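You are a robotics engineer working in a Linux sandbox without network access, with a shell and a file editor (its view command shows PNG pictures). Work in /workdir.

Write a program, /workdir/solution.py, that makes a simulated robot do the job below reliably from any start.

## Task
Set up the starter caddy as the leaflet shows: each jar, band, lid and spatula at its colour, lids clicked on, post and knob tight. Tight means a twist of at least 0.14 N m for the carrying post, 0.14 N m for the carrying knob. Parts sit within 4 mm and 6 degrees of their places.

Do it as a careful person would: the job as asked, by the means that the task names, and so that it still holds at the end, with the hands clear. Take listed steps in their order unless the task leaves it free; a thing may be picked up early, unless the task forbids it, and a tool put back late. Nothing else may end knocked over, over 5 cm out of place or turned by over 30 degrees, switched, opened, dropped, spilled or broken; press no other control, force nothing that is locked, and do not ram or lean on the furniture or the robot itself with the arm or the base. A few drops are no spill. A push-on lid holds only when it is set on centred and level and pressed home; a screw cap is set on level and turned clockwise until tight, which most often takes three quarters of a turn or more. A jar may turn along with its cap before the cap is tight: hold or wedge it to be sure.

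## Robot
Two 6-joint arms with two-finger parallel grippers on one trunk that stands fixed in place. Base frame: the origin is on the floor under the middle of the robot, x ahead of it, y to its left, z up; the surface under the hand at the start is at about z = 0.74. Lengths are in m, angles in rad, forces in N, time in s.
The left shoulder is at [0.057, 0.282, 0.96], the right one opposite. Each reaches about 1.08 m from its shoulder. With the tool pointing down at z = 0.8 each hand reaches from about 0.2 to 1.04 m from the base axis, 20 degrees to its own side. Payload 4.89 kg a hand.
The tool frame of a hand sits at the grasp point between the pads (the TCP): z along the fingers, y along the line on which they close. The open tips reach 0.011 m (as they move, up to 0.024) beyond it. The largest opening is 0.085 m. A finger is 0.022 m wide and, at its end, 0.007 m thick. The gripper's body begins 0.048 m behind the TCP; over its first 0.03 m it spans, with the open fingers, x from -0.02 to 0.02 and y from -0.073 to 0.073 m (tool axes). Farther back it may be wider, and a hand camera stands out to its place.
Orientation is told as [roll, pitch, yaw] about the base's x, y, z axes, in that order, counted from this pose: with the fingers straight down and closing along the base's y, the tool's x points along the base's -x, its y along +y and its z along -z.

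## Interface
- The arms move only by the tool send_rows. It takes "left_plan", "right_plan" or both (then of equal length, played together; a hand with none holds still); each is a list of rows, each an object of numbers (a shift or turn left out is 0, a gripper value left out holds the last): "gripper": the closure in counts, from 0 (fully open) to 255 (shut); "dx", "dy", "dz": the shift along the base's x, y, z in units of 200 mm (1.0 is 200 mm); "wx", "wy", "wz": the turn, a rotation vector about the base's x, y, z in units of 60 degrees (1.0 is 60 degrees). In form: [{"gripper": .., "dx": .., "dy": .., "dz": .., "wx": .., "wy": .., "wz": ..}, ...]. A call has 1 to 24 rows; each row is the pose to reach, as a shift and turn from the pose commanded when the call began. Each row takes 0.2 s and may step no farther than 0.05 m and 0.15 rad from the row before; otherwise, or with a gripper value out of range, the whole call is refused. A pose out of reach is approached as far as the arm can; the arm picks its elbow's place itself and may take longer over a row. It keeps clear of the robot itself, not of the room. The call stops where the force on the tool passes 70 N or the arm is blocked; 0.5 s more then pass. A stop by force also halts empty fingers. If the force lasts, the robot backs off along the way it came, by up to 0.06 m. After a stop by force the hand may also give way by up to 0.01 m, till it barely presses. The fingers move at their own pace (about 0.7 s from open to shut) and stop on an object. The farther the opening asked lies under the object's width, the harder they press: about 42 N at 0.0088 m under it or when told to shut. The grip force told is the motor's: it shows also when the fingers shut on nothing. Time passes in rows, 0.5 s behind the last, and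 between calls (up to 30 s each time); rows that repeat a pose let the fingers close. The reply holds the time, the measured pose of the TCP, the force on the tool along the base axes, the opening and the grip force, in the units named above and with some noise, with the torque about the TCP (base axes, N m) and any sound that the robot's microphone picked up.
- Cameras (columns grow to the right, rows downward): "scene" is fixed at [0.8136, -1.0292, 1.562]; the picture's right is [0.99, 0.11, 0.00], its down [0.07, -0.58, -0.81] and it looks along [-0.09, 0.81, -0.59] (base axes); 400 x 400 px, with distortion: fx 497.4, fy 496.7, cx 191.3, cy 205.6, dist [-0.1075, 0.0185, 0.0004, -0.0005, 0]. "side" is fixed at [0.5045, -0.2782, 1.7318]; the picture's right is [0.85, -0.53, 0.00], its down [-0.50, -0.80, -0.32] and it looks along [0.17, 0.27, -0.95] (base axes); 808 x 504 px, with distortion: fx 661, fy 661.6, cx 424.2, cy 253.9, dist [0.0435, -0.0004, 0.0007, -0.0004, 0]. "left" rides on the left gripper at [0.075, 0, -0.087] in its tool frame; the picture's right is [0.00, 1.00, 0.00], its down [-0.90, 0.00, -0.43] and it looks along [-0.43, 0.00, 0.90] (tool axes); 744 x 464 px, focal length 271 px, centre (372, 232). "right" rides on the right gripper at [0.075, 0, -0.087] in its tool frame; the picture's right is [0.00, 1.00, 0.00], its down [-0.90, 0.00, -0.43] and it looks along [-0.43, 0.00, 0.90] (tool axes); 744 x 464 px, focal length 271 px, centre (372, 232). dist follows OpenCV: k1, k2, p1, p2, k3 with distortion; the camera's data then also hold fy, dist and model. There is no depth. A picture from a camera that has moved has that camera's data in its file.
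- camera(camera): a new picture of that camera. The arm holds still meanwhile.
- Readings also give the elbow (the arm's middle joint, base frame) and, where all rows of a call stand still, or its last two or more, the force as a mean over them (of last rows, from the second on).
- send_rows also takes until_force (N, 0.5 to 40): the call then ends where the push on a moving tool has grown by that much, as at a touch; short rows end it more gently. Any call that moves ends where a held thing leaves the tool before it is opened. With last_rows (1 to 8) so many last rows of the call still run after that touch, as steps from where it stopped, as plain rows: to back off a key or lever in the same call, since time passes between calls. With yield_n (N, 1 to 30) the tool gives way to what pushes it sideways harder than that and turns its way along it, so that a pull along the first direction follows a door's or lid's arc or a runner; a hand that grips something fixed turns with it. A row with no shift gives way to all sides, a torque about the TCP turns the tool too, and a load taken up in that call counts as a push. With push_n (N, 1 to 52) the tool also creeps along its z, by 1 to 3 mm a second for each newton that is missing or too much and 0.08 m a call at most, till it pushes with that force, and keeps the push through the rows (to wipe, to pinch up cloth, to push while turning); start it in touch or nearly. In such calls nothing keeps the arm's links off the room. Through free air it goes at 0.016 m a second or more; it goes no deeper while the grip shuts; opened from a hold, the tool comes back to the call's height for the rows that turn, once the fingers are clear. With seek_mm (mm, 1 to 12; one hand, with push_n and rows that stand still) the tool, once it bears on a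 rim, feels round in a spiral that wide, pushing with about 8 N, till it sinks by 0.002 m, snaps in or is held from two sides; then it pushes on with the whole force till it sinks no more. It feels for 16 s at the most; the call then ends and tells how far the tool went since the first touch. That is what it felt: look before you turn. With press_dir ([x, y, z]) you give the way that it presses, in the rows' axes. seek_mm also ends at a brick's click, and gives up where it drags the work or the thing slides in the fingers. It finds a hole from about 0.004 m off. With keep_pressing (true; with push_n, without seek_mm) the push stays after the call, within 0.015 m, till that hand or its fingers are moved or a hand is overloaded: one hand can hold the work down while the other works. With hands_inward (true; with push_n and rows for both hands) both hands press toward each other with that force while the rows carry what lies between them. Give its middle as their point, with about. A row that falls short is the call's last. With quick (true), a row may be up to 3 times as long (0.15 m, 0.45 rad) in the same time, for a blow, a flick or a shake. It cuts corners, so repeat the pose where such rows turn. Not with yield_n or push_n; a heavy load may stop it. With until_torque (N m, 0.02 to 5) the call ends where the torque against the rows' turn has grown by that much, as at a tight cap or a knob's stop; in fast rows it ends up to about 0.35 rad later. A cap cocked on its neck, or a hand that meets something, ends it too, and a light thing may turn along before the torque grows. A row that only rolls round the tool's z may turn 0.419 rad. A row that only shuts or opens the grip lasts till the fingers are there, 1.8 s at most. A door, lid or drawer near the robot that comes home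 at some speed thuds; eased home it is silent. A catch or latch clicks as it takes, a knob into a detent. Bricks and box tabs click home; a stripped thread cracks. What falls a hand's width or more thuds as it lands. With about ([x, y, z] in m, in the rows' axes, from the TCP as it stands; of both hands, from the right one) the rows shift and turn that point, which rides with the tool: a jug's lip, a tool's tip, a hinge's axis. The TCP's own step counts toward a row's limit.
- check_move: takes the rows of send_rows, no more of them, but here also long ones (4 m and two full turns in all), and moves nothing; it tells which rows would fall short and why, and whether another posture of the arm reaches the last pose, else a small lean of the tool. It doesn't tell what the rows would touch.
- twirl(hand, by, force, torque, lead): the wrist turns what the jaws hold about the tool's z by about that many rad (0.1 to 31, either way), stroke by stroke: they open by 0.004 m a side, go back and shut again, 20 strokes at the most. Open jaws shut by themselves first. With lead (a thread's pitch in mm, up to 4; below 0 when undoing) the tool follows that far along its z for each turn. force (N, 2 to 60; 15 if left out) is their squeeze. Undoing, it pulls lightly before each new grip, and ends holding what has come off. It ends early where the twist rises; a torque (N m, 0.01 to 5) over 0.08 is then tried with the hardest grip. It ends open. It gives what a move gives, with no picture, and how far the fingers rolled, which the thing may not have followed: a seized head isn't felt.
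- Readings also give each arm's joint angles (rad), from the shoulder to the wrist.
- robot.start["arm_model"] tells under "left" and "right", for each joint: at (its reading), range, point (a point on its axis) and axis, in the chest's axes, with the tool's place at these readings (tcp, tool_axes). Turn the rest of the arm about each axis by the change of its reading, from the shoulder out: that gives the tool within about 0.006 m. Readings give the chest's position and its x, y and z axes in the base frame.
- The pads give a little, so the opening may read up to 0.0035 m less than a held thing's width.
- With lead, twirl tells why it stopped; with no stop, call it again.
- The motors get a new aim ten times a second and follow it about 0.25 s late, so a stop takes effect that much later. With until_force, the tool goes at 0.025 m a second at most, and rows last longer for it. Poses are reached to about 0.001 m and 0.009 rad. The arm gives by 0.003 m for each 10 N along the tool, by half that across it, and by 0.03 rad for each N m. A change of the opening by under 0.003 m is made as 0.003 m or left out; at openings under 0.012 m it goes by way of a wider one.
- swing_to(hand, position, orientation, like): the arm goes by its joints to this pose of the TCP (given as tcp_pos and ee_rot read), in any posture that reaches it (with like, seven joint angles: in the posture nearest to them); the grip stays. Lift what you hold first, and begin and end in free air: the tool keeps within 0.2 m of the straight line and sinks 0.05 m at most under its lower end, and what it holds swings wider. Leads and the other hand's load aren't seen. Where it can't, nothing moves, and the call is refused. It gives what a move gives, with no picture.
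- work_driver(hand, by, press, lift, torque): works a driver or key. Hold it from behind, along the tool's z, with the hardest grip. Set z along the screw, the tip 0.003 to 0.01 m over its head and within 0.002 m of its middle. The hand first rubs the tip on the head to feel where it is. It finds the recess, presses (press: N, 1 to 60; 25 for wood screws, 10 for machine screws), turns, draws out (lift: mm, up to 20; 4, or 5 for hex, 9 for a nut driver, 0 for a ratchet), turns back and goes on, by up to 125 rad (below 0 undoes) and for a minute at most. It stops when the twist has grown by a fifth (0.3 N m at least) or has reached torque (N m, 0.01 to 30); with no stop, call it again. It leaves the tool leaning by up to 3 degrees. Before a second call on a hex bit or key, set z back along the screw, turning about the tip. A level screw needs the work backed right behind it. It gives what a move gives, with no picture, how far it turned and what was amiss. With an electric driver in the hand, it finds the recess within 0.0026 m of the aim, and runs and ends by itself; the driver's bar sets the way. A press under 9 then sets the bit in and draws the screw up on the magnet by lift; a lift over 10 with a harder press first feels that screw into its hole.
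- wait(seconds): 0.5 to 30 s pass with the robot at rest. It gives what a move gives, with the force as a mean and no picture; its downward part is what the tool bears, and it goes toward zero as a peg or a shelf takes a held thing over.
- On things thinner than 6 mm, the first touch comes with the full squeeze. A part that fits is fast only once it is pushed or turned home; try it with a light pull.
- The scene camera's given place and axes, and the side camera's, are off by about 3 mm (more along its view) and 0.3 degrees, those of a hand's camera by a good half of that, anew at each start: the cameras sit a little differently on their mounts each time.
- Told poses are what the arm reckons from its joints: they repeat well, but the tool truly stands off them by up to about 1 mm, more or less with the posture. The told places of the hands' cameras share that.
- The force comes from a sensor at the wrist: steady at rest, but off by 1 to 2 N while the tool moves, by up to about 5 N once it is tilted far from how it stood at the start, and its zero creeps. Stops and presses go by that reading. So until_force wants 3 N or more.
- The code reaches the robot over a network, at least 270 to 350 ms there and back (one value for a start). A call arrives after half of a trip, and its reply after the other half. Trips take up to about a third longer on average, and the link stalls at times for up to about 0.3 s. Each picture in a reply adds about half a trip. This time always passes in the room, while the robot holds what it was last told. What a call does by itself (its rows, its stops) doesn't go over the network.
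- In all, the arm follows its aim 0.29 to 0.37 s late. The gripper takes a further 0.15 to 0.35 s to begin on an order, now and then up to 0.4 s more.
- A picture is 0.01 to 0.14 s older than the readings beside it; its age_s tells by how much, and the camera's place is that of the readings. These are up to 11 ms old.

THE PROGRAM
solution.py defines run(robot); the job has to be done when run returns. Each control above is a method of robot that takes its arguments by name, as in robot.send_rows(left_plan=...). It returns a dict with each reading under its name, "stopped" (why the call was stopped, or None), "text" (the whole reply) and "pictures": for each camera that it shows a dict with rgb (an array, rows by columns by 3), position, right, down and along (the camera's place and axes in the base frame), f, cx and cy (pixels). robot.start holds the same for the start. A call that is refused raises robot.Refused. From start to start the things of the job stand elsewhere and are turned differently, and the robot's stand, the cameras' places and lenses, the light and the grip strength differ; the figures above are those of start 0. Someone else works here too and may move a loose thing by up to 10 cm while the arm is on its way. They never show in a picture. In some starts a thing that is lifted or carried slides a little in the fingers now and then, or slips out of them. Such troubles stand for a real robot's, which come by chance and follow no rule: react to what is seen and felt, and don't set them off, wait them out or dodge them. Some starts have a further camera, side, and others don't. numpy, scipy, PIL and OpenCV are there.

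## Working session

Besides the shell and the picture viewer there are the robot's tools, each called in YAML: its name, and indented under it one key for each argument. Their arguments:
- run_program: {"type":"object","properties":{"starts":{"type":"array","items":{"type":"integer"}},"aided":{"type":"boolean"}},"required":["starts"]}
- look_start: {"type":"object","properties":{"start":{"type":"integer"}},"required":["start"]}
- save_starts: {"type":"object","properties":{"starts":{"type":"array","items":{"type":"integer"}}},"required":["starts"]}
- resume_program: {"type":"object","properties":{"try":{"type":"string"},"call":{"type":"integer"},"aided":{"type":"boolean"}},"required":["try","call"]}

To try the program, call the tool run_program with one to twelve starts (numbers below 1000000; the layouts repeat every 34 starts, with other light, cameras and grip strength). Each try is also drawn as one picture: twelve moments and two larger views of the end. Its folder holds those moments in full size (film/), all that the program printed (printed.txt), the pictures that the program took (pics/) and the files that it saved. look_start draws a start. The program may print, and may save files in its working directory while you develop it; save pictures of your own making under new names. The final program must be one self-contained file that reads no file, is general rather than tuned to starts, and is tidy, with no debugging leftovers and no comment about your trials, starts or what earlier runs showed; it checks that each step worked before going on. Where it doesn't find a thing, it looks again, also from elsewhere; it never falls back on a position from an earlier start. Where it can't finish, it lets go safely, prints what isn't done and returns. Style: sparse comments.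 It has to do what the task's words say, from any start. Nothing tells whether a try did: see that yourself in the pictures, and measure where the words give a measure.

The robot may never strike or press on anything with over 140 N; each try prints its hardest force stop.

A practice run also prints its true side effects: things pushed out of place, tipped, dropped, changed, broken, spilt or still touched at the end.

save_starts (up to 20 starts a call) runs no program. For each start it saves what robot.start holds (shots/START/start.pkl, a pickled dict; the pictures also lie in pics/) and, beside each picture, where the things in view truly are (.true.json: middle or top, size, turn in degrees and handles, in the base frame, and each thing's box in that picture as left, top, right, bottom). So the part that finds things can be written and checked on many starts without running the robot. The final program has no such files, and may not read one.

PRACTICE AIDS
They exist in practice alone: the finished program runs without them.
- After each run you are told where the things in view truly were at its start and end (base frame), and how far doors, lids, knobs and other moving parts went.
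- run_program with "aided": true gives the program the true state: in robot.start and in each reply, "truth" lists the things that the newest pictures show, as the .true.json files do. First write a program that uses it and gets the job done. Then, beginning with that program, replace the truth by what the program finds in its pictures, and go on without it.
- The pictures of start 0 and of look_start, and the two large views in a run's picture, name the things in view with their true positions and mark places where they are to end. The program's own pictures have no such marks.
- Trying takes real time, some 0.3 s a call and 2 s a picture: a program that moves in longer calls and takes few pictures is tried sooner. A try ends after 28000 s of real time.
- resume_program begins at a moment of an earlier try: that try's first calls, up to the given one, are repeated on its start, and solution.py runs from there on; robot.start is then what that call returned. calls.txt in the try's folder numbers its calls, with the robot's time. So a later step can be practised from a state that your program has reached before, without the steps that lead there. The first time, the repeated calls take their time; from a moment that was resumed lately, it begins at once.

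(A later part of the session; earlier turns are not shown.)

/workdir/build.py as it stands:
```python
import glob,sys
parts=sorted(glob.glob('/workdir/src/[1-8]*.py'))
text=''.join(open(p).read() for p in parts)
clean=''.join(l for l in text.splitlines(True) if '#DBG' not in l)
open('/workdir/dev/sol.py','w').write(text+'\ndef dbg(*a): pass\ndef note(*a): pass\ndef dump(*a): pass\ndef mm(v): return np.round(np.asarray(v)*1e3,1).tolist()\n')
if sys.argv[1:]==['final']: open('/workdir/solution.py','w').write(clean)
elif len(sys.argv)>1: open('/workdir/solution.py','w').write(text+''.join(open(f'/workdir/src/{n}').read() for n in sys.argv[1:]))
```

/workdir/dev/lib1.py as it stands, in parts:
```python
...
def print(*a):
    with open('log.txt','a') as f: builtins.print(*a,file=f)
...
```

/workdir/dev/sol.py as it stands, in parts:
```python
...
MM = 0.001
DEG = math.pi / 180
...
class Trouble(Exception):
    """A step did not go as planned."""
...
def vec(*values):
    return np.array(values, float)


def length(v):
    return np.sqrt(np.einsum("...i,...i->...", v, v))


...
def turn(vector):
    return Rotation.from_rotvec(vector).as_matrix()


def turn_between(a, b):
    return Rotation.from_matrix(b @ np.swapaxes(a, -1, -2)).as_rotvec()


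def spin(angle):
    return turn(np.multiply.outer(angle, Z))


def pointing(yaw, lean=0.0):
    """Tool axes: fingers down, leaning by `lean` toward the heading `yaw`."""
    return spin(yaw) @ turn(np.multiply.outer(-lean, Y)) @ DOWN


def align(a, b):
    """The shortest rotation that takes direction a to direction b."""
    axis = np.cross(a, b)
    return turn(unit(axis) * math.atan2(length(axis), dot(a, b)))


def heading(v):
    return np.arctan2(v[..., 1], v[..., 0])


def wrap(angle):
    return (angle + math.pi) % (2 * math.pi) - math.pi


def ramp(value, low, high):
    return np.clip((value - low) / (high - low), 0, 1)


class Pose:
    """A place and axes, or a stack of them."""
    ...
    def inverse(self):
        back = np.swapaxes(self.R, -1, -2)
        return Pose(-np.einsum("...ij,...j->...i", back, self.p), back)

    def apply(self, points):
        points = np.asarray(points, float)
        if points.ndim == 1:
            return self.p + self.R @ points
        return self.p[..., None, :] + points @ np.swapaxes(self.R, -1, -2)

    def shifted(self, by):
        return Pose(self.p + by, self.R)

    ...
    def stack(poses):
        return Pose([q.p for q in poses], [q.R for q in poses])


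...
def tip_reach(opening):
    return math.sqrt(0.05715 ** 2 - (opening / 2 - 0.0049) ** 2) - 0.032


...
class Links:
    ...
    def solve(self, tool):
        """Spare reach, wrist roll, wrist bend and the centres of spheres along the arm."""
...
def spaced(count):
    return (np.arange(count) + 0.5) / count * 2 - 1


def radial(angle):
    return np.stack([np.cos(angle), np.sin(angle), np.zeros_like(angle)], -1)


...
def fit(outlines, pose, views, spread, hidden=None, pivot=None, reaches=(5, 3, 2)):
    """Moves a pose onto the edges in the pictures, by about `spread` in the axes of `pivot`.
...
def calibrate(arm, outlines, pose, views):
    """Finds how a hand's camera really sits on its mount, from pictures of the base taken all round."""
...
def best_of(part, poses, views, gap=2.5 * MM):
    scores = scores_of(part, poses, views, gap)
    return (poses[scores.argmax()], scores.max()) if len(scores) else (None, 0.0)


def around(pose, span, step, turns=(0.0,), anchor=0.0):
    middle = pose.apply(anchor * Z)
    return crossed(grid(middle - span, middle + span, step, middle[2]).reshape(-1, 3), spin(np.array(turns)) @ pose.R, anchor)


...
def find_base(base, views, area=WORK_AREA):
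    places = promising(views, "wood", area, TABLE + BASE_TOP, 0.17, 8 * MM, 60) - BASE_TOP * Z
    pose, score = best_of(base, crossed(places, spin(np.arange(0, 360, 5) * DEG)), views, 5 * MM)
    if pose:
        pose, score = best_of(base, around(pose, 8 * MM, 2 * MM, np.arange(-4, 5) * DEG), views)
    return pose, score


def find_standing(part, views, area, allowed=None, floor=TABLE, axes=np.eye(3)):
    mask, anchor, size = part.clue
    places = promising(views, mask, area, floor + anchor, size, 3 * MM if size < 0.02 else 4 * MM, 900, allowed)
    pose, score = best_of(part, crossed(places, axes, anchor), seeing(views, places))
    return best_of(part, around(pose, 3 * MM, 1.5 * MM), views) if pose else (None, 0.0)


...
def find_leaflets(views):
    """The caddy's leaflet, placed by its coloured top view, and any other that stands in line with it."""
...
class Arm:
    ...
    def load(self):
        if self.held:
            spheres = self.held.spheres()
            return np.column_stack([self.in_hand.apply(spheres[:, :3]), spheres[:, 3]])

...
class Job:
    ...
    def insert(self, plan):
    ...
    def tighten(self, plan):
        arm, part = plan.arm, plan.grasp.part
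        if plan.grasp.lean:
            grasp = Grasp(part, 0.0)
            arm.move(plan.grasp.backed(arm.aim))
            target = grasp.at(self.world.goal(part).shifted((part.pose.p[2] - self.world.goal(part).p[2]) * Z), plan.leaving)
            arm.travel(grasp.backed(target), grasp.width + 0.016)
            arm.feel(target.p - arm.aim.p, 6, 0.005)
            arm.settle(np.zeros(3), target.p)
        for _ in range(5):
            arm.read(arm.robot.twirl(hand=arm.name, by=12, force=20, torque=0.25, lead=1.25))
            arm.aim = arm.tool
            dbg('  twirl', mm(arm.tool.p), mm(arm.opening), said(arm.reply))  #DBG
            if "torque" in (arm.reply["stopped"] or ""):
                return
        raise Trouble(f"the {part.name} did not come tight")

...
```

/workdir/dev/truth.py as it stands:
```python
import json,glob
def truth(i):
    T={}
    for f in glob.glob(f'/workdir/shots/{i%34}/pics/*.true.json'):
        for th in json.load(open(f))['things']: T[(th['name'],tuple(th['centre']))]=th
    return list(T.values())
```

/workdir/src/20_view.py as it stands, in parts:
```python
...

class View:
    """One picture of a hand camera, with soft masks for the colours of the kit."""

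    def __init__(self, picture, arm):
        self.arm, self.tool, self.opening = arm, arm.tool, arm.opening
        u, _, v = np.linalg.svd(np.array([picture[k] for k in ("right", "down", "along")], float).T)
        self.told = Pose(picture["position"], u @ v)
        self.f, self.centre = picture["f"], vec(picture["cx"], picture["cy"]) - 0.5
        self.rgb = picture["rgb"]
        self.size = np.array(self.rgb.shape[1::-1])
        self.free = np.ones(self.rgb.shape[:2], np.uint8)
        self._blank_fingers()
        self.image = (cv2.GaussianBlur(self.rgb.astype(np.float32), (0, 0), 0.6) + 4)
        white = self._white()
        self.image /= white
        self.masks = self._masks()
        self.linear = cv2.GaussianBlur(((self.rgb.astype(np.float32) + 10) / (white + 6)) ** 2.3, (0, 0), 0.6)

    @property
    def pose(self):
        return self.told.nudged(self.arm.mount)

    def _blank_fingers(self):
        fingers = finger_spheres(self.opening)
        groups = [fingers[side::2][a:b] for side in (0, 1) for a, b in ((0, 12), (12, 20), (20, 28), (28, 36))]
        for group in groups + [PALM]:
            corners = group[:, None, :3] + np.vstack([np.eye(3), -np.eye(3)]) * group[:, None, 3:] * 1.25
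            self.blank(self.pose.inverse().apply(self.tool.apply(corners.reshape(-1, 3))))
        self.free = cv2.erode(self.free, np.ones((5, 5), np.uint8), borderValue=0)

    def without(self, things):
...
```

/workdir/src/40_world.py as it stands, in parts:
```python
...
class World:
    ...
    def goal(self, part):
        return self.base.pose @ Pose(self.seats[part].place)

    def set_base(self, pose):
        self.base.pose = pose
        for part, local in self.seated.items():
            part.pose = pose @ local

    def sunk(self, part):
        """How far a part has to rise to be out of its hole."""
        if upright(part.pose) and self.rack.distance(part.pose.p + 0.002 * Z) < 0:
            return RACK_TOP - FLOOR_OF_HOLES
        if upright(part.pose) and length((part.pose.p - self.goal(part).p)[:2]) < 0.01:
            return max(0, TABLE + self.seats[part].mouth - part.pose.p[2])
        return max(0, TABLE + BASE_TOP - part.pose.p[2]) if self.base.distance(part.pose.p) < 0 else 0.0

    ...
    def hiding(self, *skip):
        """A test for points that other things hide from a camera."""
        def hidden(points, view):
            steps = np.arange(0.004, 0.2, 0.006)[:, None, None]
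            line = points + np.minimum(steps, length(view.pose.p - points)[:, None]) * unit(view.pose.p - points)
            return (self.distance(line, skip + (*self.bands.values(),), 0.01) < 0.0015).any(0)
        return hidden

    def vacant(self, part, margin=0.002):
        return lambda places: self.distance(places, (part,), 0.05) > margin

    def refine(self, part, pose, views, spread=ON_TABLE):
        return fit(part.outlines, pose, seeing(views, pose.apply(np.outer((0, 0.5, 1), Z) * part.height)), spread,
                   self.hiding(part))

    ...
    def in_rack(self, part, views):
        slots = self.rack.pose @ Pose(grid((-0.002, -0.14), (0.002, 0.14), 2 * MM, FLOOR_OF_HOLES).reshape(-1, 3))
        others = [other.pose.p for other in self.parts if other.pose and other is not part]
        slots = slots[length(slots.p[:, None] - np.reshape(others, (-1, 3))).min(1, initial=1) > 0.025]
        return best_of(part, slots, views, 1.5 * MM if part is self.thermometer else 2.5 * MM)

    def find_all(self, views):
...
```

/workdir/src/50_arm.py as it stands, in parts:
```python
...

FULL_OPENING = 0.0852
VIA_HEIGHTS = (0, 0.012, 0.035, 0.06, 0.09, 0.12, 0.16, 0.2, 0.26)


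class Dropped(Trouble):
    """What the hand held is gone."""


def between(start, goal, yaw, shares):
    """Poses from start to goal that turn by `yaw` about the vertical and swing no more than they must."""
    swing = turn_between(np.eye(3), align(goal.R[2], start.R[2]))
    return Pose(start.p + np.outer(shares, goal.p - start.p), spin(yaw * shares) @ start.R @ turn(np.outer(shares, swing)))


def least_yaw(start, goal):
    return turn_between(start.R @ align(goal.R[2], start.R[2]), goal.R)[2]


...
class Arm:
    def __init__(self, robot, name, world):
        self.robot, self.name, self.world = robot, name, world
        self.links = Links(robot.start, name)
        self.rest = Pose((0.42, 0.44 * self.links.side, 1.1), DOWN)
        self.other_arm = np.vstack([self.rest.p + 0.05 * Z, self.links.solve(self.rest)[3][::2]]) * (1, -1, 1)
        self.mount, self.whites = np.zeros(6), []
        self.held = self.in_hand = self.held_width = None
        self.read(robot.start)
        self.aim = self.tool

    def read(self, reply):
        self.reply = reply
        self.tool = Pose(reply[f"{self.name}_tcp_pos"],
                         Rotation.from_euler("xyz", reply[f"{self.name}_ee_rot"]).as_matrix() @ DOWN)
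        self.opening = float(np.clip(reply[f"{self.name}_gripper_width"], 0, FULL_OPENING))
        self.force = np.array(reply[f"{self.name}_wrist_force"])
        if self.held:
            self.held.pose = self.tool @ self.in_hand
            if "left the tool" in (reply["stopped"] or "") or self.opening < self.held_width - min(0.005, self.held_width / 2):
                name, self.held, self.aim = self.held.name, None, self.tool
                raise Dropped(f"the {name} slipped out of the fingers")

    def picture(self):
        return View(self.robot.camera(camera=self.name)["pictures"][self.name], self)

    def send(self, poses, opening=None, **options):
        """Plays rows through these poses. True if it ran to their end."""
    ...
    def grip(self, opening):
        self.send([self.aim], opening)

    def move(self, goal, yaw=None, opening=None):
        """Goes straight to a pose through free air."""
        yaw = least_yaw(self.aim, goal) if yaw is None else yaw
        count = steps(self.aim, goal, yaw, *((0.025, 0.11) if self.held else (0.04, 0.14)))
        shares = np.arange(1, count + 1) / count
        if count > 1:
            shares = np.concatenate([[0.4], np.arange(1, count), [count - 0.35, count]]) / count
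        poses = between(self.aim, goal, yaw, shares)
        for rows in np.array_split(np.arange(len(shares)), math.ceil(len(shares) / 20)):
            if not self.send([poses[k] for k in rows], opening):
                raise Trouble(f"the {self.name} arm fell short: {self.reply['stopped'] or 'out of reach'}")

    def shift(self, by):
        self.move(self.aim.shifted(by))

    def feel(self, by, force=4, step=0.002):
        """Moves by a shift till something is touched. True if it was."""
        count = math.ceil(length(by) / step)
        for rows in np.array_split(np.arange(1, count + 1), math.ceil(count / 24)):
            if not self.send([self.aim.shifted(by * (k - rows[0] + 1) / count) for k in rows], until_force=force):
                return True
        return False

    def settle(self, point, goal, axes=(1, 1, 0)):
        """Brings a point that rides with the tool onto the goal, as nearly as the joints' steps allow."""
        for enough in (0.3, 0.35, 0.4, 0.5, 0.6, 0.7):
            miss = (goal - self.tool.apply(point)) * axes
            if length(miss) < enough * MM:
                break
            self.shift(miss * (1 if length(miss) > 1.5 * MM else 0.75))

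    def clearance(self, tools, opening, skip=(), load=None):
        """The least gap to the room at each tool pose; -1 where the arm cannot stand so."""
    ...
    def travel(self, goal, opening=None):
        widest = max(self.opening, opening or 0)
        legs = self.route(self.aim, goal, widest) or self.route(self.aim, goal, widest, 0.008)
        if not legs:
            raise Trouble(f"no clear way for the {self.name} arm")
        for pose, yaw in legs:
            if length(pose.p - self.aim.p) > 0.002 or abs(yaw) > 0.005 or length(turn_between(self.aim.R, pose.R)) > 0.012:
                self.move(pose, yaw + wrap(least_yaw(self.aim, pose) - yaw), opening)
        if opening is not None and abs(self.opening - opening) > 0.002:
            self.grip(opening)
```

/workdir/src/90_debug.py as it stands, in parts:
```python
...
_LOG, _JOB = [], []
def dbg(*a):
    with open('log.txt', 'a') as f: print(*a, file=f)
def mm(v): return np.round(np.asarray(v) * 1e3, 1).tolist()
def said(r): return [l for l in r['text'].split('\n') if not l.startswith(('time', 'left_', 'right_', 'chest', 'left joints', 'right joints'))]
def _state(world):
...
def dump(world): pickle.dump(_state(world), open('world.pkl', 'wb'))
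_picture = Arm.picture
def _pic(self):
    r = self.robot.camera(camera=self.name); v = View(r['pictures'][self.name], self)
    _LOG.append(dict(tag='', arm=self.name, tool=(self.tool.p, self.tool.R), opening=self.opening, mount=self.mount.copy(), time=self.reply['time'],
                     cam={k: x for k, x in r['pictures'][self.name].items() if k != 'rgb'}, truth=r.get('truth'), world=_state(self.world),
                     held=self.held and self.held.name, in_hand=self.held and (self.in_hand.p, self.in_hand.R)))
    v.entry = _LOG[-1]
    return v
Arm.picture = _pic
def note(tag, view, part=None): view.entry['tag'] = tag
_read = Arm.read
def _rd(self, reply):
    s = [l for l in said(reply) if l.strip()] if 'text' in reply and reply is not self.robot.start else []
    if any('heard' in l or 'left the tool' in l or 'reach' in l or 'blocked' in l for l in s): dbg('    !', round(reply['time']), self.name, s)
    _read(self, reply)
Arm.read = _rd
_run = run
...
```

View /tmp/a.png

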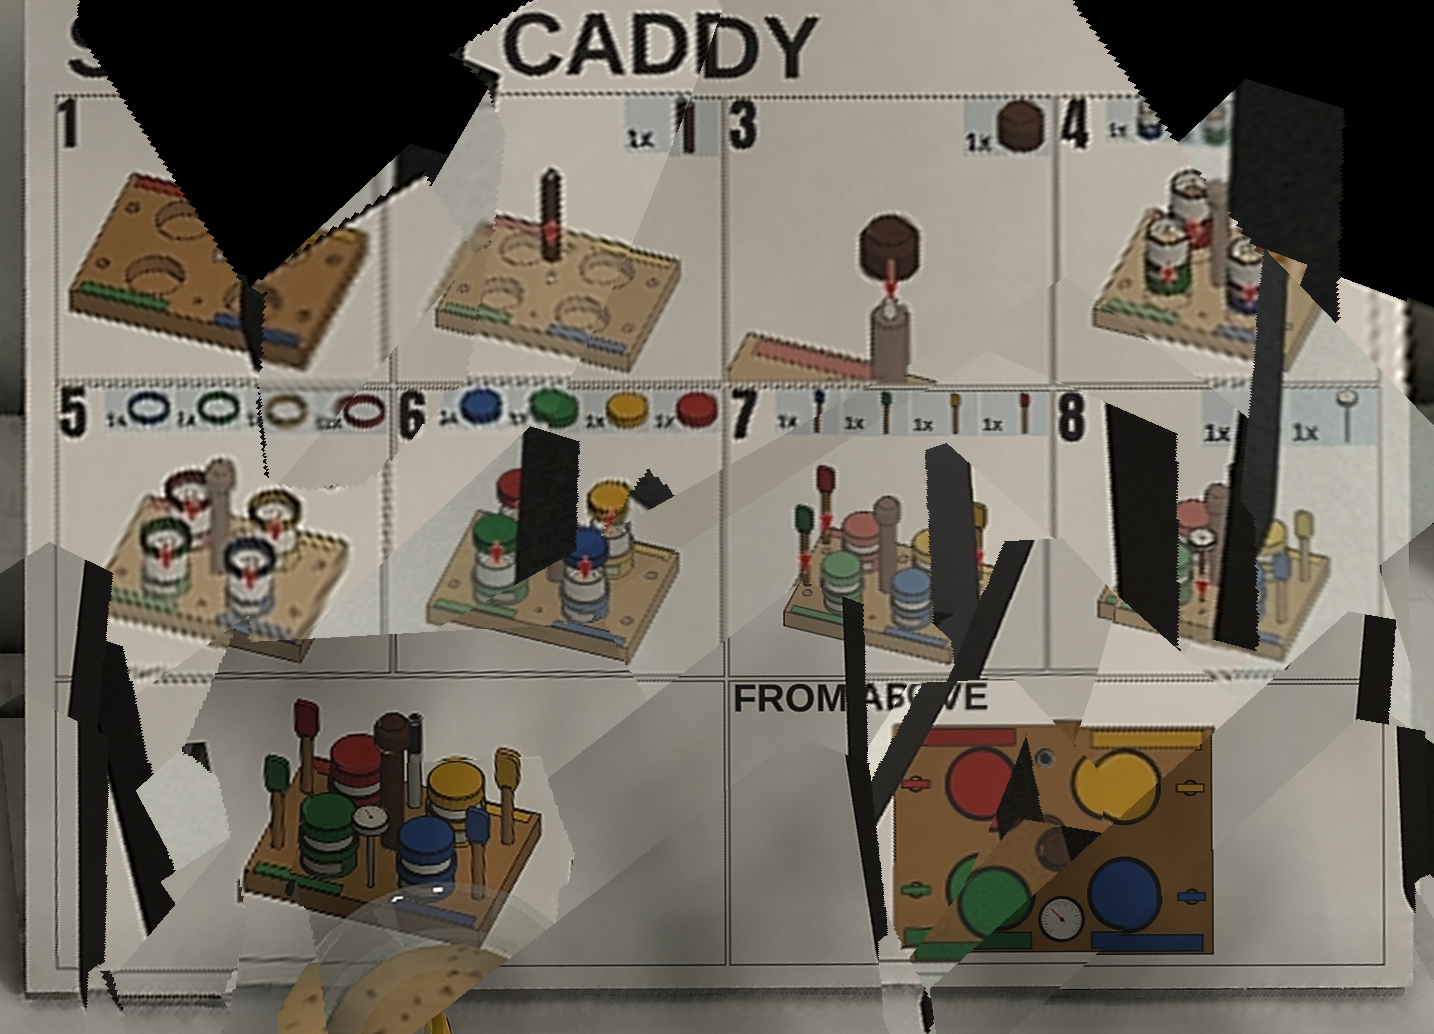

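```bash
cd /workdir; python - <<'E'
import sys;sys.path.insert(0,'dev')
from truth import truth
import numpy as np,pickle
for i in range(34):
    T=truth(i); b=[t for t in T if 'base' in t['name']][0]; th=[t for t in T if 'thermo' in t['name']]
    c=np.array(b['centre'][:2]); d=min(np.linalg.norm(c-(0.06,s*0.42)) for s in (1,-1))
    e=np.array(th[0]['centre'][:2]) if th else np.zeros(2); d2=min(np.linalg.norm(e-(0.06,s*0.42)) for s in (1,-1))
    print(i,c,round(d,2),'|',e,th and th[0]['tilt'],th and th[0]['yaw'],round(d2,2),end='   ' if i%2==0 else '\n')
S=pickle.load(open('shots/0/start.pkl','rb')); print(S['arm_model']['left']['range'], S.keys())
E
```

```text
0 [ 0.672 -0.012] 0.74 | [ 0.753 -0.312] 81 -154.0 0.7   1 [0.703 0.097] 0.72 | [ 0.764 -0.209] 81 -126.0 0.73
2 [0.677 0.013] 0.74 | [ 0.872 -0.189] 3 -41.0 0.84   3 [0.661 0.011] 0.73 | [ 1.035 -0.125] 81 111.0 1.02
4 [0.661 0.011] 0.73 | [0.8   0.075] 81 14.0 0.82   5 [0.696 0.046] 0.74 | [ 1.037 -0.007] 81 -87.0 1.06
6 [0.76  0.037] 0.8 | [ 0.825 -0.247] 3 -90.0 0.78   7 [0.521 0.078] 0.57 | [ 0.695 -0.197] 81 -120.0 0.67
8 [ 0.611 -0.041] 0.67 | [ 1.028 -0.04 ] 81 47.0 1.04   9 [ 0.66  -0.001] 0.73 | [ 0.913 -0.109] 3 -46.0 0.91
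10 [ 0.586 -0.002] 0.67 | [ 0.899 -0.098] 3 -47.0 0.9   11 [0.773 0.042] 0.81 | [ 0.938 -0.029] 81 164.0 0.96
12 [0.708 0.031] 0.76 | [ 0.814 -0.264] 3 -91.0 0.77   13 [0.661 0.011] 0.73 | [ 0.931 -0.097] 3 -46.0 0.93
14 [0.661 0.152] 0.66 | [ 0.616 -0.016] 81 -141.0 0.69   15 [ 0.602 -0.018] 0.67 | [ 1.038 -0.035] 81 -7.0 1.05
16 [0.644 0.014] 0.71 | [ 0.808 -0.265] 81 -64.0 0.76   17 [0.646 0.11 ] 0.66 | [0.837 0.199] 81 151.0 0.81
18 [ 0.614 -0.046] 0.67 | [ 1.005 -0.154] 81 33.0 0.98   19 [ 0.634 -0.024] 0.7 | [ 0.993 -0.089] 81 83.0 0.99
20 [0.658 0.093] 0.68 | [ 0.89  -0.106] 3 -48.0 0.89   21 [0.697 0.046] 0.74 | [ 0.907 -0.13 ] 3 -43.0 0.9
22 [ 0.698 -0.03 ] 0.75 | [ 0.543 -0.147] 81 -85.0 0.55   23 [ 0.62  -0.032] 0.68 | [ 0.874 -0.19 ] 3 -44.0 0.85
24 [0.626 0.117] 0.64 | [ 0.56  -0.012] 81 11.0 0.65   25 [ 0.619 -0.023] 0.69 | [ 0.996 -0.043] 81 55.0 1.01
26 [0.696 0.046] 0.74 | [ 0.724 -0.272] 81 -150.0 0.68   27 [0.626 0.117] 0.64 | [1.014 0.088] 81 -122.0 1.01
28 [0.626 0.046] 0.68 | [0.827 0.064] 87 -106.0 0.85   29 [ 0.762 -0.038] 0.8 | [ 0.818 -0.334] 3 -92.0 0.76
30 [0.674 0.009] 0.74 | [ 0.851 -0.187] 3 -47.0 0.82   31 [0.661 0.011] 0.73 | [ 0.707 -0.307] 81 46.0 0.66
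32 [0.775 0.04 ] 0.81 | [ 0.721 -0.193] 81 -90.0 0.7   33 [ 0.638 -0.032] 0.7 | [ 0.998 -0.004] 81 -126.0 1.03
[[-2.96706, 2.96706], [-1.65806, 1.95477], [0.0, 0.0], [0.03491, 2.86234], [-1.15192, 4.76475], [-2.96706, 2.96706], [-3.05433, 3.05433]] dict_keys(['stopped', 'text', 'time', 'left_tcp_pos', 'left_ee_rot', 'left_wrist_force', 'left_wrist_torque', 'left_gripper_width', 'left_gripper_force', 'left_joint angles', 'left_elbow', 'right_tcp_pos', 'right_ee_rot', 'right_wrist_force', 'right_wrist_torque', 'right_gripper_width', 'right_gripper_force', 'right_joint angles', 'right_elbow', 'chest position', 'chest axes', 'pictures', 'arm_model'])
```

```bash
cd /workdir; python - <<'E'
p='src/20_view.py'; s=open(p).read()
s=s.replace('''class View:
    """One picture of a hand camera, with soft masks for the colours of the kit."""

    def __init__(self, picture, arm):
        self.arm, self.tool, self.opening = arm, arm.tool, arm.opening
        u, _, v = np.linalg.svd(np.array([picture[k] for k in ("right", "down", "along")], float).T)
        self.told = Pose(picture["position"], u @ v)
''','''def camera_pose(picture):
    u, _, v = np.linalg.svd(np.array([picture[k] for k in ("right", "down", "along")], float).T)
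    return Pose(picture["position"], u @ v)


class View:
    """One picture of a hand camera, with soft masks for the colours of the kit."""

    def __init__(self, picture, arm):
        self.arm, self.tool, self.opening, self.told = arm, arm.tool, arm.opening, camera_pose(picture)
''')
open(p,'w').write(s)

p='src/50_arm.py'; s=open(p).read()
s=s.replace('''        self.read(robot.start)
        self.aim = self.tool
''','''        self.heard = ""
        self.read(robot.start)
        self.aim, self.from_camera = self.tool, camera_pose(robot.start["pictures"][name]).inverse() @ self.tool
''')
s=s.replace('''        self.force = np.array(reply[f"{self.name}_wrist_force"])
''','''        self.heard += "".join(line for line in reply["text"].splitlines() if line.startswith("heard"))
''')
s=s.replace('''                name, self.held, self.aim = self.held.name, None, self.tool
                raise Dropped(f"the {name} slipped out of the fingers")

    def picture(self):
        return View(self.robot.camera(camera=self.name)["pictures"][self.name], self)
''','''                part, self.held, self.aim = self.held, None, self.tool
                raise Lost(part, "slipped out of the fingers")

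    def picture(self):
        picture = self.robot.camera(camera=self.name)["pictures"][self.name]
        self.tool = camera_pose(picture) @ self.from_camera
        if self.held:
            self.held.pose = self.tool @ self.in_hand
        return View(picture, self)

    def twirl(self, angle):
        """Screws on what is between the fingers. True if it has come tight."""
        self.read(self.robot.twirl(hand=self.name, by=angle, force=20, torque=TIGHT, lead=PITCH / MM))
        self.aim = self.tool
        dbg('  twirl', round(self.reply['time']), mm(self.tool.p), said(self.reply))  #DBG
        return "rose to the torque" in (self.reply["stopped"] or "")
''')
s=s.replace('''class Dropped(Trouble):
    """What the hand held is gone."""
''','''class Lost(Trouble):
    """A part is not where it was thought to be."""

    def __init__(self, part, how):
        super().__init__(f"the {part.name} {how}")
        self.part = part
''')
s=s.replace("FULL_OPENING = 0.0852\n","FULL_OPENING = 0.0852\nTIGHT, PITCH = 0.25, 1.25 * MM\n")
s=s.replace('''    def move(self, goal, yaw=None, opening=None):
        """Goes straight to a pose through free air."""''','''    def move(self, goal, yaw=None, opening=None, pause=2):
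        """Goes straight to a pose through free air and stays for `pause` rows."""''')
s=s.replace('''        poses = between(self.aim, goal, yaw, shares)
        for rows in np.array_split(np.arange(len(shares)), math.ceil(len(shares) / 20)):''','''        shares = np.concatenate([shares, np.ones(pause)])
        poses = between(self.aim, goal, yaw, shares)
        for rows in np.array_split(np.arange(len(shares)), math.ceil(len(shares) / 24)):''')
s=s.replace('''    def shift(self, by):
        self.move(self.aim.shifted(by))
''','''    def shift(self, by, pause=1):
        self.move(self.aim.shifted(by), pause=pause)
''')
s=s.replace('''        for pose, yaw in legs:
            if length(pose.p - self.aim.p) > 0.002 or abs(yaw) > 0.005 or length(turn_between(self.aim.R, pose.R)) > 0.012:
                self.move(pose, yaw + wrap(least_yaw(self.aim, pose) - yaw), opening)
''','''        for pose, yaw in legs:
            if length(pose.p - self.aim.p) > 0.002 or abs(yaw) > 0.005 or length(turn_between(self.aim.R, pose.R)) > 0.012:
                self.move(pose, yaw + wrap(least_yaw(self.aim, pose) - yaw), opening, 2 * (length(pose.p - goal.p) < 0.002))
''')
open(p,'w').write(s)

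p='src/90_debug.py'; s=open(p).read()
old=s[s.index("_picture = Arm.picture"):s.index("Arm.picture = _pic")]
new='''_picture = Arm.picture
def _pic(self):
    class Spy:
        def camera(_, camera):
            Spy.r = robot.camera(camera=camera); return Spy.r
    robot, self.robot = self.robot, Spy()
    try: v = _picture(self)
    finally: self.robot = robot
    r = Spy.r
    _LOG.append(dict(tag='', arm=self.name, tool=(self.tool.p, self.tool.R), opening=self.opening, mount=self.mount.copy(), time=self.reply['time'],
                     cam={k: x for k, x in r['pictures'][self.name].items() if k != 'rgb'}, truth=r.get('truth'), world=_state(self.world),
                     held=self.held and self.held.name, in_hand=self.held and (self.in_hand.p, self.in_hand.R)))
    v.entry = _LOG[-1]; v.index = len(_LOG) - 1
    return v
'''
s=s.replace(old,new)
s=s.replace("def note(tag, view, part=None): view.entry['tag'] = tag","def note(tag, view, part=None): view.entry['tag'] = tag + (' ' + part.name if part else '')")
s=s.replace("s)\n    _read(self, reply)","[l[:110] for l in s])\n    _read(self, reply)")
open(p,'w').write(s)
E
cat > src/60_grasp.py <<'E'


# ---------------------------------------------------------------- choosing a grasp

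# Width, height of the middle of the hold, and how far the finger tips reach past that.
HOLDS = {"post": (0.022, 0.106, 0.016), "knob": (0.034, 0.012, 0.008), "jar": (0.048, 0.064, 0.011),
         "band": (0.058, 0.007, 0.0045), "lid": (0.055, 0.008, 0.005), "spatula": (0.006, 0.117, 0.012),
         "pen": (0.014, 0.11, 0.014), "thermometer": (0.036, 0.105, 0.007)}
BLADE_EDGES = (0.021, 0.117, 0.012)
ALL_ROUND = np.arange(0, 360, 10) * DEG
HOVER = 0.012


def upright(pose):
    return pose.R[2, 2] > 0.9


class Grasp:
    """A way to hold a part: the tool's pose in the part's frame, to be spun about the part's axis."""

    def __init__(self, part, lean, hold=None, spins=ALL_ROUND, cost=0.0):
        self.width, height, past = hold or HOLDS[part.kind]
        self.part, self.lean, self.spins, self.cost = part, lean, spins, cost
        if height < 0.02 and upright(part.pose):
            height += 0.011 * abs(math.sin(lean))
        axes = pointing(0, lean)
        self.hold = height * Z
        self.tool = Pose(self.hold - (tip_reach(self.width) - past) * axes[:, 2], axes)
        above = max((part.height - height) * math.cos(lean), -height * math.cos(lean)) + part.radius * abs(math.sin(lean))
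        self.back = max(0.04, above + 0.03) + max(0, past)

    def at(self, pose, spins):
        return pose @ Pose(np.zeros(3), spin(spins)) @ self.tool

    def backed(self, tools, share=1.0):
        return tools @ Pose(-self.back * share * Z)

    def rate(self, arm, pose, spins, opening, lift):
        """The cost of taking or leaving the part at a pose, for each spin: coming, going and `lift` upward."""
        tools = self.at(pose, spins)
        gap = arm.clearance(tools, self.width, (self.part,))
        for checked, wide in ((tools, opening), (self.backed(tools), opening), (self.backed(tools, 0.5), opening),
                              (tools.shifted(lift * Z), self.width), (tools.shifted(lift / 2 * Z), self.width)):
            live = gap > 0.001
            if live.any():
                gap[live] = np.minimum(gap[live], arm.clearance(checked[live], wide, (self.part,)))
        spare, roll, bend, _ = arm.links.solve(tools.shifted(lift * Z))
        cost = (2.5 * ramp(gap, 0.011, 0.001) ** 2 + 0.6 * ramp(spare, 0.05, 0.008) + 0.05 * roll ** 2
                + 0.5 * ramp(bend, 35 * DEG, 62 * DEG) + 6 * tools.R[:, 2, 1] ** 2)
        return np.where(gap > 0.001, cost, np.inf), roll


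def cost_of_lean(lean):
    return 0.5 * (lean / (20 * DEG)) ** 2 + 0.3 * (lean != 0) + 0.4 * (lean < 0)


def grasps_of(part):
    if not upright(part.pose):
        return [Grasp(part, sign * lean * DEG) for lean in (32, 39, 46, 53) for sign in (1, -1)]
    leans = [sign * lean * DEG for lean in (8, 15, 22, 29, 36, 43) for sign in (1, -1)] + [0.0]
    if part.kind == "spatula":
        return ([Grasp(part, lean, spins=vec(0, math.pi), cost=cost_of_lean(lean)) for lean in leans]
                + [Grasp(part, lean, BLADE_EDGES, vec(-0.5, 0.5) * math.pi, cost_of_lean(lean) + 0.5) for lean in leans])
    return [Grasp(part, lean, cost=cost_of_lean(lean)) for lean in leans]


class Plan:
    """The arm, grasp, opening and spin with which to take a part."""

    def __init__(self, cost, arm, grasp, opening, taking):
        self.cost, self.arm, self.grasp, self.opening, self.taking = cost, arm, grasp, opening, taking

    @property
    def target(self):
        return self.grasp.at(self.grasp.part.pose, self.taking)


def best_plan(arms, grasps, lift, goal=None, depth=0.0):
    """The cheapest way to take a part that also allows leaving it at a goal, if there is one."""
    best = None
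    for grasp, arm in itertools.product(sorted(grasps, key=lambda g: g.cost), arms):
        rolls = arm.links.solve(arm.aim)[1]
        for gap, extra in ((0.009, 0.0), (0.005, 0.5)):
            least = grasp.cost + extra + 0.15 * arm.resting
            if best and least >= best.cost:
                break
            opening = min(FULL_OPENING, grasp.width + 2 * gap)
            taking, first = grasp.rate(arm, grasp.part.pose, grasp.spins, opening, lift)
            if np.isfinite(taking.min()):
                leaving, last = grasp.rate(arm, goal, grasp.spins, grasp.width + 0.01, depth + HOVER) if goal else (0, rolls)
                cost = (least + taking[:, None] + leaving + 0.08 * np.abs(first[:, None] - last)).min(1)
                if cost.min() < (best.cost if best else np.inf):
                    best = Plan(cost.min(), arm, grasp, opening, grasp.spins[cost.argmin()])
    return best
E
cat > src/70_job.py <<'E'


# ---------------------------------------------------------------- the job

SURVEY = {"left": ((0.48, 0.25, 0, 0), (0.70, 0.28, 0, 0), (0.76, 0.08, -15, 15)),
          "right": ((0.48, -0.12, 0, 0), (0.70, -0.25, 0, 0), (0.80, -0.12, 15, 15))}
STICKS = ("post", "spatula", "pen", "thermometer")
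THREAD_TURNS = {"post": 3, "knob": 6}
ON_BASE = vec(0.004, 0.004, 0, 0, 0, 0.02)
PROBES = [np.zeros((1, 3))] + [ring_number * 0.9 * MM * radial(math.pi * spaced(count)) for ring_number, count in
                               ((0, 1), (1, 6), (2, 10), (3, 14))]


class Job:
    def __init__(self, robot):
        self.world = World()
        self.arms = [Arm(robot, name, self.world) for name in SURVEY]

    def use(self, arm):
        for other in self.arms:
            if other is not arm and not other.resting:
                other.travel(other.rest)
        return arm

    def survey(self):
        world, views = self.world, []
        self.arms[1].move(self.arms[1].rest)
        for arm in self.arms:
            for x, y, yaw, lean in SURVEY[arm.name]:
                arm.move(Pose((x, y, 1.1), pointing(yaw * DEG, lean * DEG)))
                views.append(arm.picture())
                note('survey', views[-1])  #DBG
            arm.move(arm.rest)
        world.base.pose, score = find_base(world.base, views)
        world.scenery = find_leaflets(views)
        dbg('base', round(score, 2), 'leaflets', len(world.scenery))  #DBG
        for arm in self.arms:
            self.use(arm)
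            outward, around_base = heading(world.base.pose.p - arm.links.shoulder), []
            for yaw, height in ((-120, 0.24), (-40, 0.18), (40, 0.24), (120, 0.18)):
                arm.travel(Pose(world.base.pose.p + height * Z, pointing(outward + yaw * DEG)))
                around_base.append(arm.picture())
                note('calib', around_base[-1])  #DBG
            world.base.pose = calibrate(arm, world.base.outlines, world.base.pose, around_base)
            dbg('calib', arm.name, mm(arm.mount), mm(world.base.pose.p))  #DBG
            views += around_base
        world.find_all(views)
        thermometer = world.thermometer
        pose, score = world.in_rack(thermometer, views)
        dbg('thermometer in rack', round(score, 2))  #DBG
        if score > 0.45:
            thermometer.pose = pose
        dump(world)  #DBG

    def sight(self, arm, part):
        """Measures a part from above it. False if it was not where it had been."""
        world, views = self.world, [arm.picture()]
        note('sight', views[-1], part)  #DBG
        if part.kind in STICKS:
            aside = Pose.stack([arm.aim @ Pose(k * Y) for k in (0.04, -0.04)])
            arm.move(aside[arm.clearance(aside, arm.opening).argmax()])
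            views.append(arm.picture())
            note('sight2', views[-1], part)  #DBG
            pose, score = best_of(part, around(part.pose, 4 * MM, MM), views, 1.5 * MM)
            loose = 0.05 if part is world.thermometer else 0.005
            pose, quality = world.refine(part, pose, views, vec(0.002, 0.002, 0, loose, loose, 0.03 * (part.kind == "spatula")))
        else:
            pose, score = best_of(part, around(part.pose, 6 * MM, 1.5 * MM), views)
            if score < 0.35:
                near = part.pose.p[:2] - 0.13, part.pose.p[:2] + 0.13
                pose, score = find_standing(part, views, near, world.vacant(part, 0.6 * part.radius))
            if score < 0.35:
                raise Lost(part, "is not where it was")
            pose, quality = world.refine(part, pose, views)
        moved = length(pose.p - part.pose.p)
        dbg('  sight', views[0].index, round(score, 2), round(quality, 2), mm(pose.p - part.pose.p), 'tilt', mm(pose.R[:2, 2]))  #DBG
        part.pose = pose
        return moved < 0.006

    def close_in(self, plan):
        arm, target = plan.arm, plan.target
        arm.move(plan.grasp.backed(target), pause=0)
        if arm.feel(target.p - arm.aim.p, 6, 0.005):
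            raise Lost(plan.grasp.part, "was not reached")
        arm.settle(np.zeros(3), target.p, (1, 1, 1))

    def take(self, plan):
        arm, grasp, part = plan.arm, plan.grasp, plan.grasp.part
        lift = self.world.sunk(part) + HOVER
        self.close_in(plan)
        arm.grip(max(0, grasp.width - 0.01))
        dbg('  gripped', mm(arm.opening), arm.reply[arm.name + '_gripper_force'], mm(arm.tool.p - plan.target.p))  #DBG
        if not grasp.width - 0.004 < arm.opening < grasp.width + 0.002:
            raise Lost(part, "was not between the fingers")
        local = arm.tool.inverse() @ part.pose @ Pose(np.zeros(3), spin(plan.taking))
        axes = align(local.R[:, 1], Y) @ local.R @ spin(-plan.taking)
        arm.in_hand = Pose(local.apply(grasp.hold) * (1, 0, 1) - axes @ grasp.hold, axes)
        arm.held, arm.held_width, arm.grasp = part, arm.opening, grasp
        arm.shift(lift * Z)
        view = arm.picture()  #DBG
        note('lifted', view, part)  #DBG
        self.measure_hold(arm, view)  #DBG

    def measure_hold(self, arm, view):
        """Finds how the held part lies in the fingers, in which it may have slid."""
        part = arm.held
        slides = np.array(list(itertools.product(np.arange(-6, 7, 1.5) * MM, np.arange(-9, 10, 1.5) * MM, np.arange(-18, 19, 1.5) * DEG)))
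        held, quality = fit(part.outlines, part.pose, [view], vec(0.002, 0.0005, 0.0003, 0.002, 0.004, 0), pivot=view.tool)
        slid, score = best_of(part, view.tool @ Pose(slides[:, :2] @ (X, Z), turn(slides[:, 2:] * Y)) @ arm.in_hand, [view], 1.5 * MM)
        slid, better = fit(part.outlines, slid, [view], vec(0.003, 0.0005, 0.003, 0.002, 0.05, 0), pivot=view.tool)
        dbg('  hold', view.index, round(quality, 2), mm((held.p - part.pose.p) @ view.tool.R), '| slid', round(score, 2), round(better, 2), mm((slid.p - part.pose.p) @ view.tool.R), round(turn_between(part.pose.R, slid.R) @ view.tool.R[:, 1] / DEG, 1), 'SLID' * bool(better > quality + 0.2))  #DBG
        part.pose = slid if better > quality + 0.2 else held
        arm.in_hand = view.tool.inverse() @ part.pose

    def measure_base(self, view):
        world, base = self.world, self.world.base
        hidden = world.hiding(base)
        pose, quality = fit(base.outlines, base.pose, [view], ON_BASE, hidden)
        if quality < 0.7:
            pose, _ = best_of(base, around(base.pose, 9 * MM, 3 * MM, np.arange(-30, 31, 1.5) * DEG), [view])
            pose, quality = fit(base.outlines, pose, [view], ON_BASE, hidden)
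        dbg('  base', round(quality, 2), mm(pose.p - base.pose.p)[:2], round(turn_between(base.pose.R, pose.R)[2] / DEG, 1))  #DBG
        if quality < 0.55:
            raise Lost(base, "is not where it was")
        world.set_base(pose)

    def leaving(self, arm, goal, depth):
        """The tool pose that best sets the held part at a goal."""
        grasp = copy.copy(arm.grasp)
        grasp.tool = arm.in_hand.inverse()
        spins = vec(0, math.pi) if grasp.part.kind == "spatula" else ALL_ROUND
        if len(spins) > 2:
            spins = spins + heading(goal.R.T @ grasp.part.pose.R[:, 0])
        cost, roll = grasp.rate(arm, goal, spins, grasp.width + 0.01, depth + HOVER)
        cost += 0.3 * np.abs(roll - arm.links.solve(arm.aim)[1])
        if not np.isfinite(cost.min()):
            raise Trouble(f"the {grasp.part.name} cannot be set down as it is held")
        return grasp.at(goal, spins[cost.argmin()])

    def bring_over_seat(self, arm):
        part, world = arm.held, self.world
        depth = world.seats[part].depth
        for looked in range(4):
            over = self.leaving(arm, world.goal(part), depth).shifted((depth + HOVER) * Z)
            if looked and length(over.p - arm.aim.p) < 0.006 and length(turn_between(arm.aim.R, over.R)) < 2 * DEG:
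                return arm.move(over, pause=0) if length(turn_between(arm.tool.R, over.R)) > 0.012 else None
            arm.travel(over)
            view = arm.picture()
            note('over', view, part)  #DBG
            self.measure_hold(arm, view)
            self.measure_base(view)
        raise Trouble(f"the {part.name} does not stay still in the fingers")

    def probe(self, arm, place, depth):
        """Lowers the held part toward a place at the bottom of its seat. True if it went in."""
        part = arm.held
        arm.settle(arm.in_hand.p, place + (depth + 0.003) * Z, (1, 1, 1))
        miss = part.pose.p - place  #DBG
        for force in (4, 7, 10):
            touched = arm.feel((place[2] - 0.008 - part.pose.p[2]) * Z, force, MM)
            height = part.pose.p[2] - place[2]
            dbg('  probe', mm(miss)[:2], force, touched, 'height', mm(height), 'of', mm(depth), mm(part.pose.p - place)[:2], arm.reply[arm.name + '_wrist_force'])  #DBG
            if not touched or not 1.5 * MM < height < depth - 1.5 * MM:
                break
        if height < max(2 * MM, depth - 8 * MM):
            return True
        arm.shift((depth + 0.003 - min(height, depth)) * Z + max(0, 0.003 - (depth - height) * 9) * 0 * Z)
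        return False

    def insert(self, arm):
        part, world = arm.held, self.world
        for offsets in PROBES:
            self.bring_over_seat(arm)
            if any(self.probe(arm, world.goal(part).p + offset, world.seats[part].depth) for offset in offsets):
                return
        raise Trouble(f"the {part.name} did not go in")

    def release(self, arm):
        arm.held = None
        arm.grip(min(FULL_OPENING, arm.grasp.width + 0.01))

    def stand_over(self, part, grasps, opening=None):
        plan = best_plan(self.arms, grasps, 0.0)
        if not plan:
            raise Trouble(f"no hand can get over the {part.name}")
        self.use(plan.arm).travel(plan.grasp.backed(plan.target), opening or plan.opening)
        view = plan.arm.picture()
        note('stand', view, part)  #DBG
        self.measure_base(view)
        return plan

    def tighten(self, arm, part):
        width = arm.grasp.width
        if arm.aim.R[2, 2] > -math.cos(1.2 * DEG) or abs(arm.in_hand.apply(arm.grasp.hold)[0]) > 1.5 * MM:
            arm.move(arm.grasp.backed(arm.aim))
            plan = self.stand_over(part, [Grasp(part, 0.0)])
            self.close_in(plan)
            arm = plan.arm
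        angle = THREAD_TURNS[part.kind] * 2 * math.pi - 1.6
        if not any(arm.twirl(share) for share in np.full(math.ceil(angle / 25), angle / math.ceil(angle / 25))):
            for _ in range(3):
                arm.move(Pose(arm.aim.p, spin(arm.links.solve(arm.aim)[1] + 0.7) @ arm.aim.R))
                arm.grip(width - 0.01)
                done = not arm.send([Pose(arm.aim.p, spin(-0.05 * k) @ arm.aim.R) for k in range(1, 25)], until_torque=TIGHT)
                dbg('  slow', round(arm.links.solve(arm.aim)[1], 2), said(arm.reply))  #DBG
                arm.grip(width + 0.01)
                if done:
                    break
            if not arm.twirl(0.2) and not arm.twirl(12):
                raise Trouble(f"the {part.name} did not come tight")
        part.pose = part.pose.shifted(-THREAD_TURNS[part.kind] * PITCH * Z)
        self.world.seat(part)
        return arm

    def press(self, arm, lid):
        arm.shift(0.022 * Z, 0)
        pads = [Grasp(lid, lean * DEG, (0.02, 0.02 + 0.011 * abs(math.sin(lean * DEG)), 0), cost=cost_of_lean(lean * DEG)) for lean in (0, 8, 15, 22)]
        for pad in pads:
            pad.back = 0.008
        plan = best_plan([arm], pads, 0.01)
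        if not plan:
            raise Trouble(f"no hand can get over the {lid.name}")
        arm.travel(plan.target.shifted(0.004 * Z), 0.02)
        for force in (20, 40):
            if "snap" not in arm.heard:
                arm.feel(-0.024 * Z, force, MM)
                dbg('  press', force, mm(arm.tool.p - plan.target.p), arm.heard)  #DBG
        if "snap" not in arm.heard:
            arm.send([arm.aim] * 10, push_n=52, press_dir=[0, 0, -1])
            dbg('  press', 52, mm(arm.tool.p - plan.target.p), arm.heard)  #DBG
        arm.aim = arm.tool
        arm.shift(0.02 * Z, 0)
        if "snap" not in arm.heard:
            raise Trouble(f"the {lid.name} did not click")

    def install(self, part):
        world = self.world
        for _ in range(3):
            plan = best_plan(self.arms, grasps_of(part), world.sunk(part) + HOVER, world.goal(part), world.seats[part].depth)
            if not plan:
                raise Trouble(f"no way to take the {part.name}")
            arm, grasp = self.use(plan.arm), plan.grasp
            dbg(part.name, 't', round(max(a.reply['time'] for a in self.arms)), arm.name, 'lean', round(grasp.lean / DEG), 'w', mm(grasp.width), mm(plan.opening), 'cost', round(plan.cost, 1))  #DBG
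            arm.travel(grasp.backed(plan.target), plan.opening)
            if self.sight(arm, part):
                break
        self.take(plan)
        arm.heard = ""
        self.insert(arm)
        self.release(arm)
        part.pose = Pose(world.goal(part).p, align(part.pose.R[:, 2], Z) @ part.pose.R)
        world.seat(part)
        if part.kind in THREAD_TURNS:
            arm = self.tighten(arm, part)
        if part.kind == "lid":
            self.press(arm, part)
        arm.move(grasp.backed(arm.aim))
        view = arm.picture()
        note('done', view, part)  #DBG
        self.measure_base(view)
        pose, quality = world.refine(part, part.pose, [view], vec(0.002, 0.002, 0.002, 0.02, 0.02, 0))
        dbg('  done', view.index, round(quality, 2), mm(pose.p - part.pose.p), mm(pose.R[:2, 2]))  #DBG

    def work(self):
        self.survey()
        skipped = set()
        for part in self.world.parts:
            if part.pose and not (part.colour in skipped and part.kind != "spatula"):
                try:
                    self.install(part)
                except Lost as trouble:
                    dbg('TROUBLE', trouble, mm(part.pose.p))  #DBG
                    skipped.add(part.colour)
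                    for arm in self.arms:
                        if not arm.resting:
                            arm.held = None
                            arm.shift(0.1 * Z)
                            for k in range(3):
                                arm.move(Pose(arm.aim.p, spin(0.8 * (arm.links.solve(arm.aim)[1] > 0) - 0.4) @ arm.aim.R), opening=0.085)
                                note('after', arm.picture(), part)  #DBG
                    part.pose = None
        for arm in self.arms:
            arm.travel(arm.rest)


def run(robot):
    Job(robot).work()
E
python - <<'E'
p='/workdir/src/50_arm.py'; s=open(p).read()
s=s.replace("self.held = self.in_hand = self.held_width = None","self.held = self.grasp = self.in_hand = self.held_width = None")
s=s.replace('''    def read(self, reply):''','''    @property
    def resting(self):
        return length(self.aim.p - self.rest.p) < 0.01

    def read(self, reply):''')
open(p,'w').write(s)
p='/workdir/src/40_world.py'; s=open(p).read()
s=s.replace('''    def set_base(self, pose):''','''    def seat(self, part):
        self.seated[part] = self.base.pose.inverse() @ part.pose

    def set_base(self, pose):''')
open(p,'w').write(s)
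p='/workdir/src/70_job.py'; s=open(p).read()
s=s.replace("arm.shift((depth + 0.003 - min(height, depth)) * Z + max(0, 0.003 - (depth - height) * 9) * 0 * Z)","arm.shift((0.003 + max(0, depth - height)) * Z, 0)")
open(p,'w').write(s)
E
cat > /tmp/t.py <<'E'
import sys;sys.path.insert(0,'dev')
from plantest import *
W,A=load(3); a=A[0]
for y in (0,0.5): print(a.links.solve(Pose((0.6,0.2,0.9),pointing(y)))[1])
E
python build.py 90_debug.py; python /tmp/t.py
```

```text
-0.15502242039140987
-0.6550224203914098
```

```bash
cd /workdir; python - <<'E'
p='/workdir/src/70_job.py'; s=open(p).read()
s=s.replace('''        width = arm.grasp.width
        if arm.aim.R[2, 2] > -math.cos(1.2 * DEG) or abs(arm.in_hand.apply(arm.grasp.hold)[0]) > 1.5 * MM:
            arm.move(arm.grasp.backed(arm.aim))
            plan = self.stand_over(part, [Grasp(part, 0.0)])
            self.close_in(plan)
            arm = plan.arm
''','''        grasp = Grasp(part, 0.0)
        width = grasp.width
        if arm.aim.R[2, 2] > -math.cos(3 * DEG):
            arm.move(arm.grasp.backed(arm.aim), pause=0)
            plan = self.stand_over(part, [grasp])
            self.close_in(plan)
            arm = plan.arm
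        else:
            arm.move(Pose(part.pose.apply(grasp.tool.p), align(arm.aim.R[:, 2], -Z) @ arm.aim.R))
            arm.settle(np.zeros(3), part.pose.apply(grasp.tool.p))
''')
s=s.replace('''                arm.move(Pose(arm.aim.p, spin(arm.links.solve(arm.aim)[1] + 0.7) @ arm.aim.R))
''','''                back = arm.links.solve(arm.aim)[1] + 0.7
                arm.move(Pose(arm.aim.p, spin(back) @ arm.aim.R), back)
''')
open(p,'w').write(s)
E
python build.py 90_debug.py
```

```text
(no output)
```

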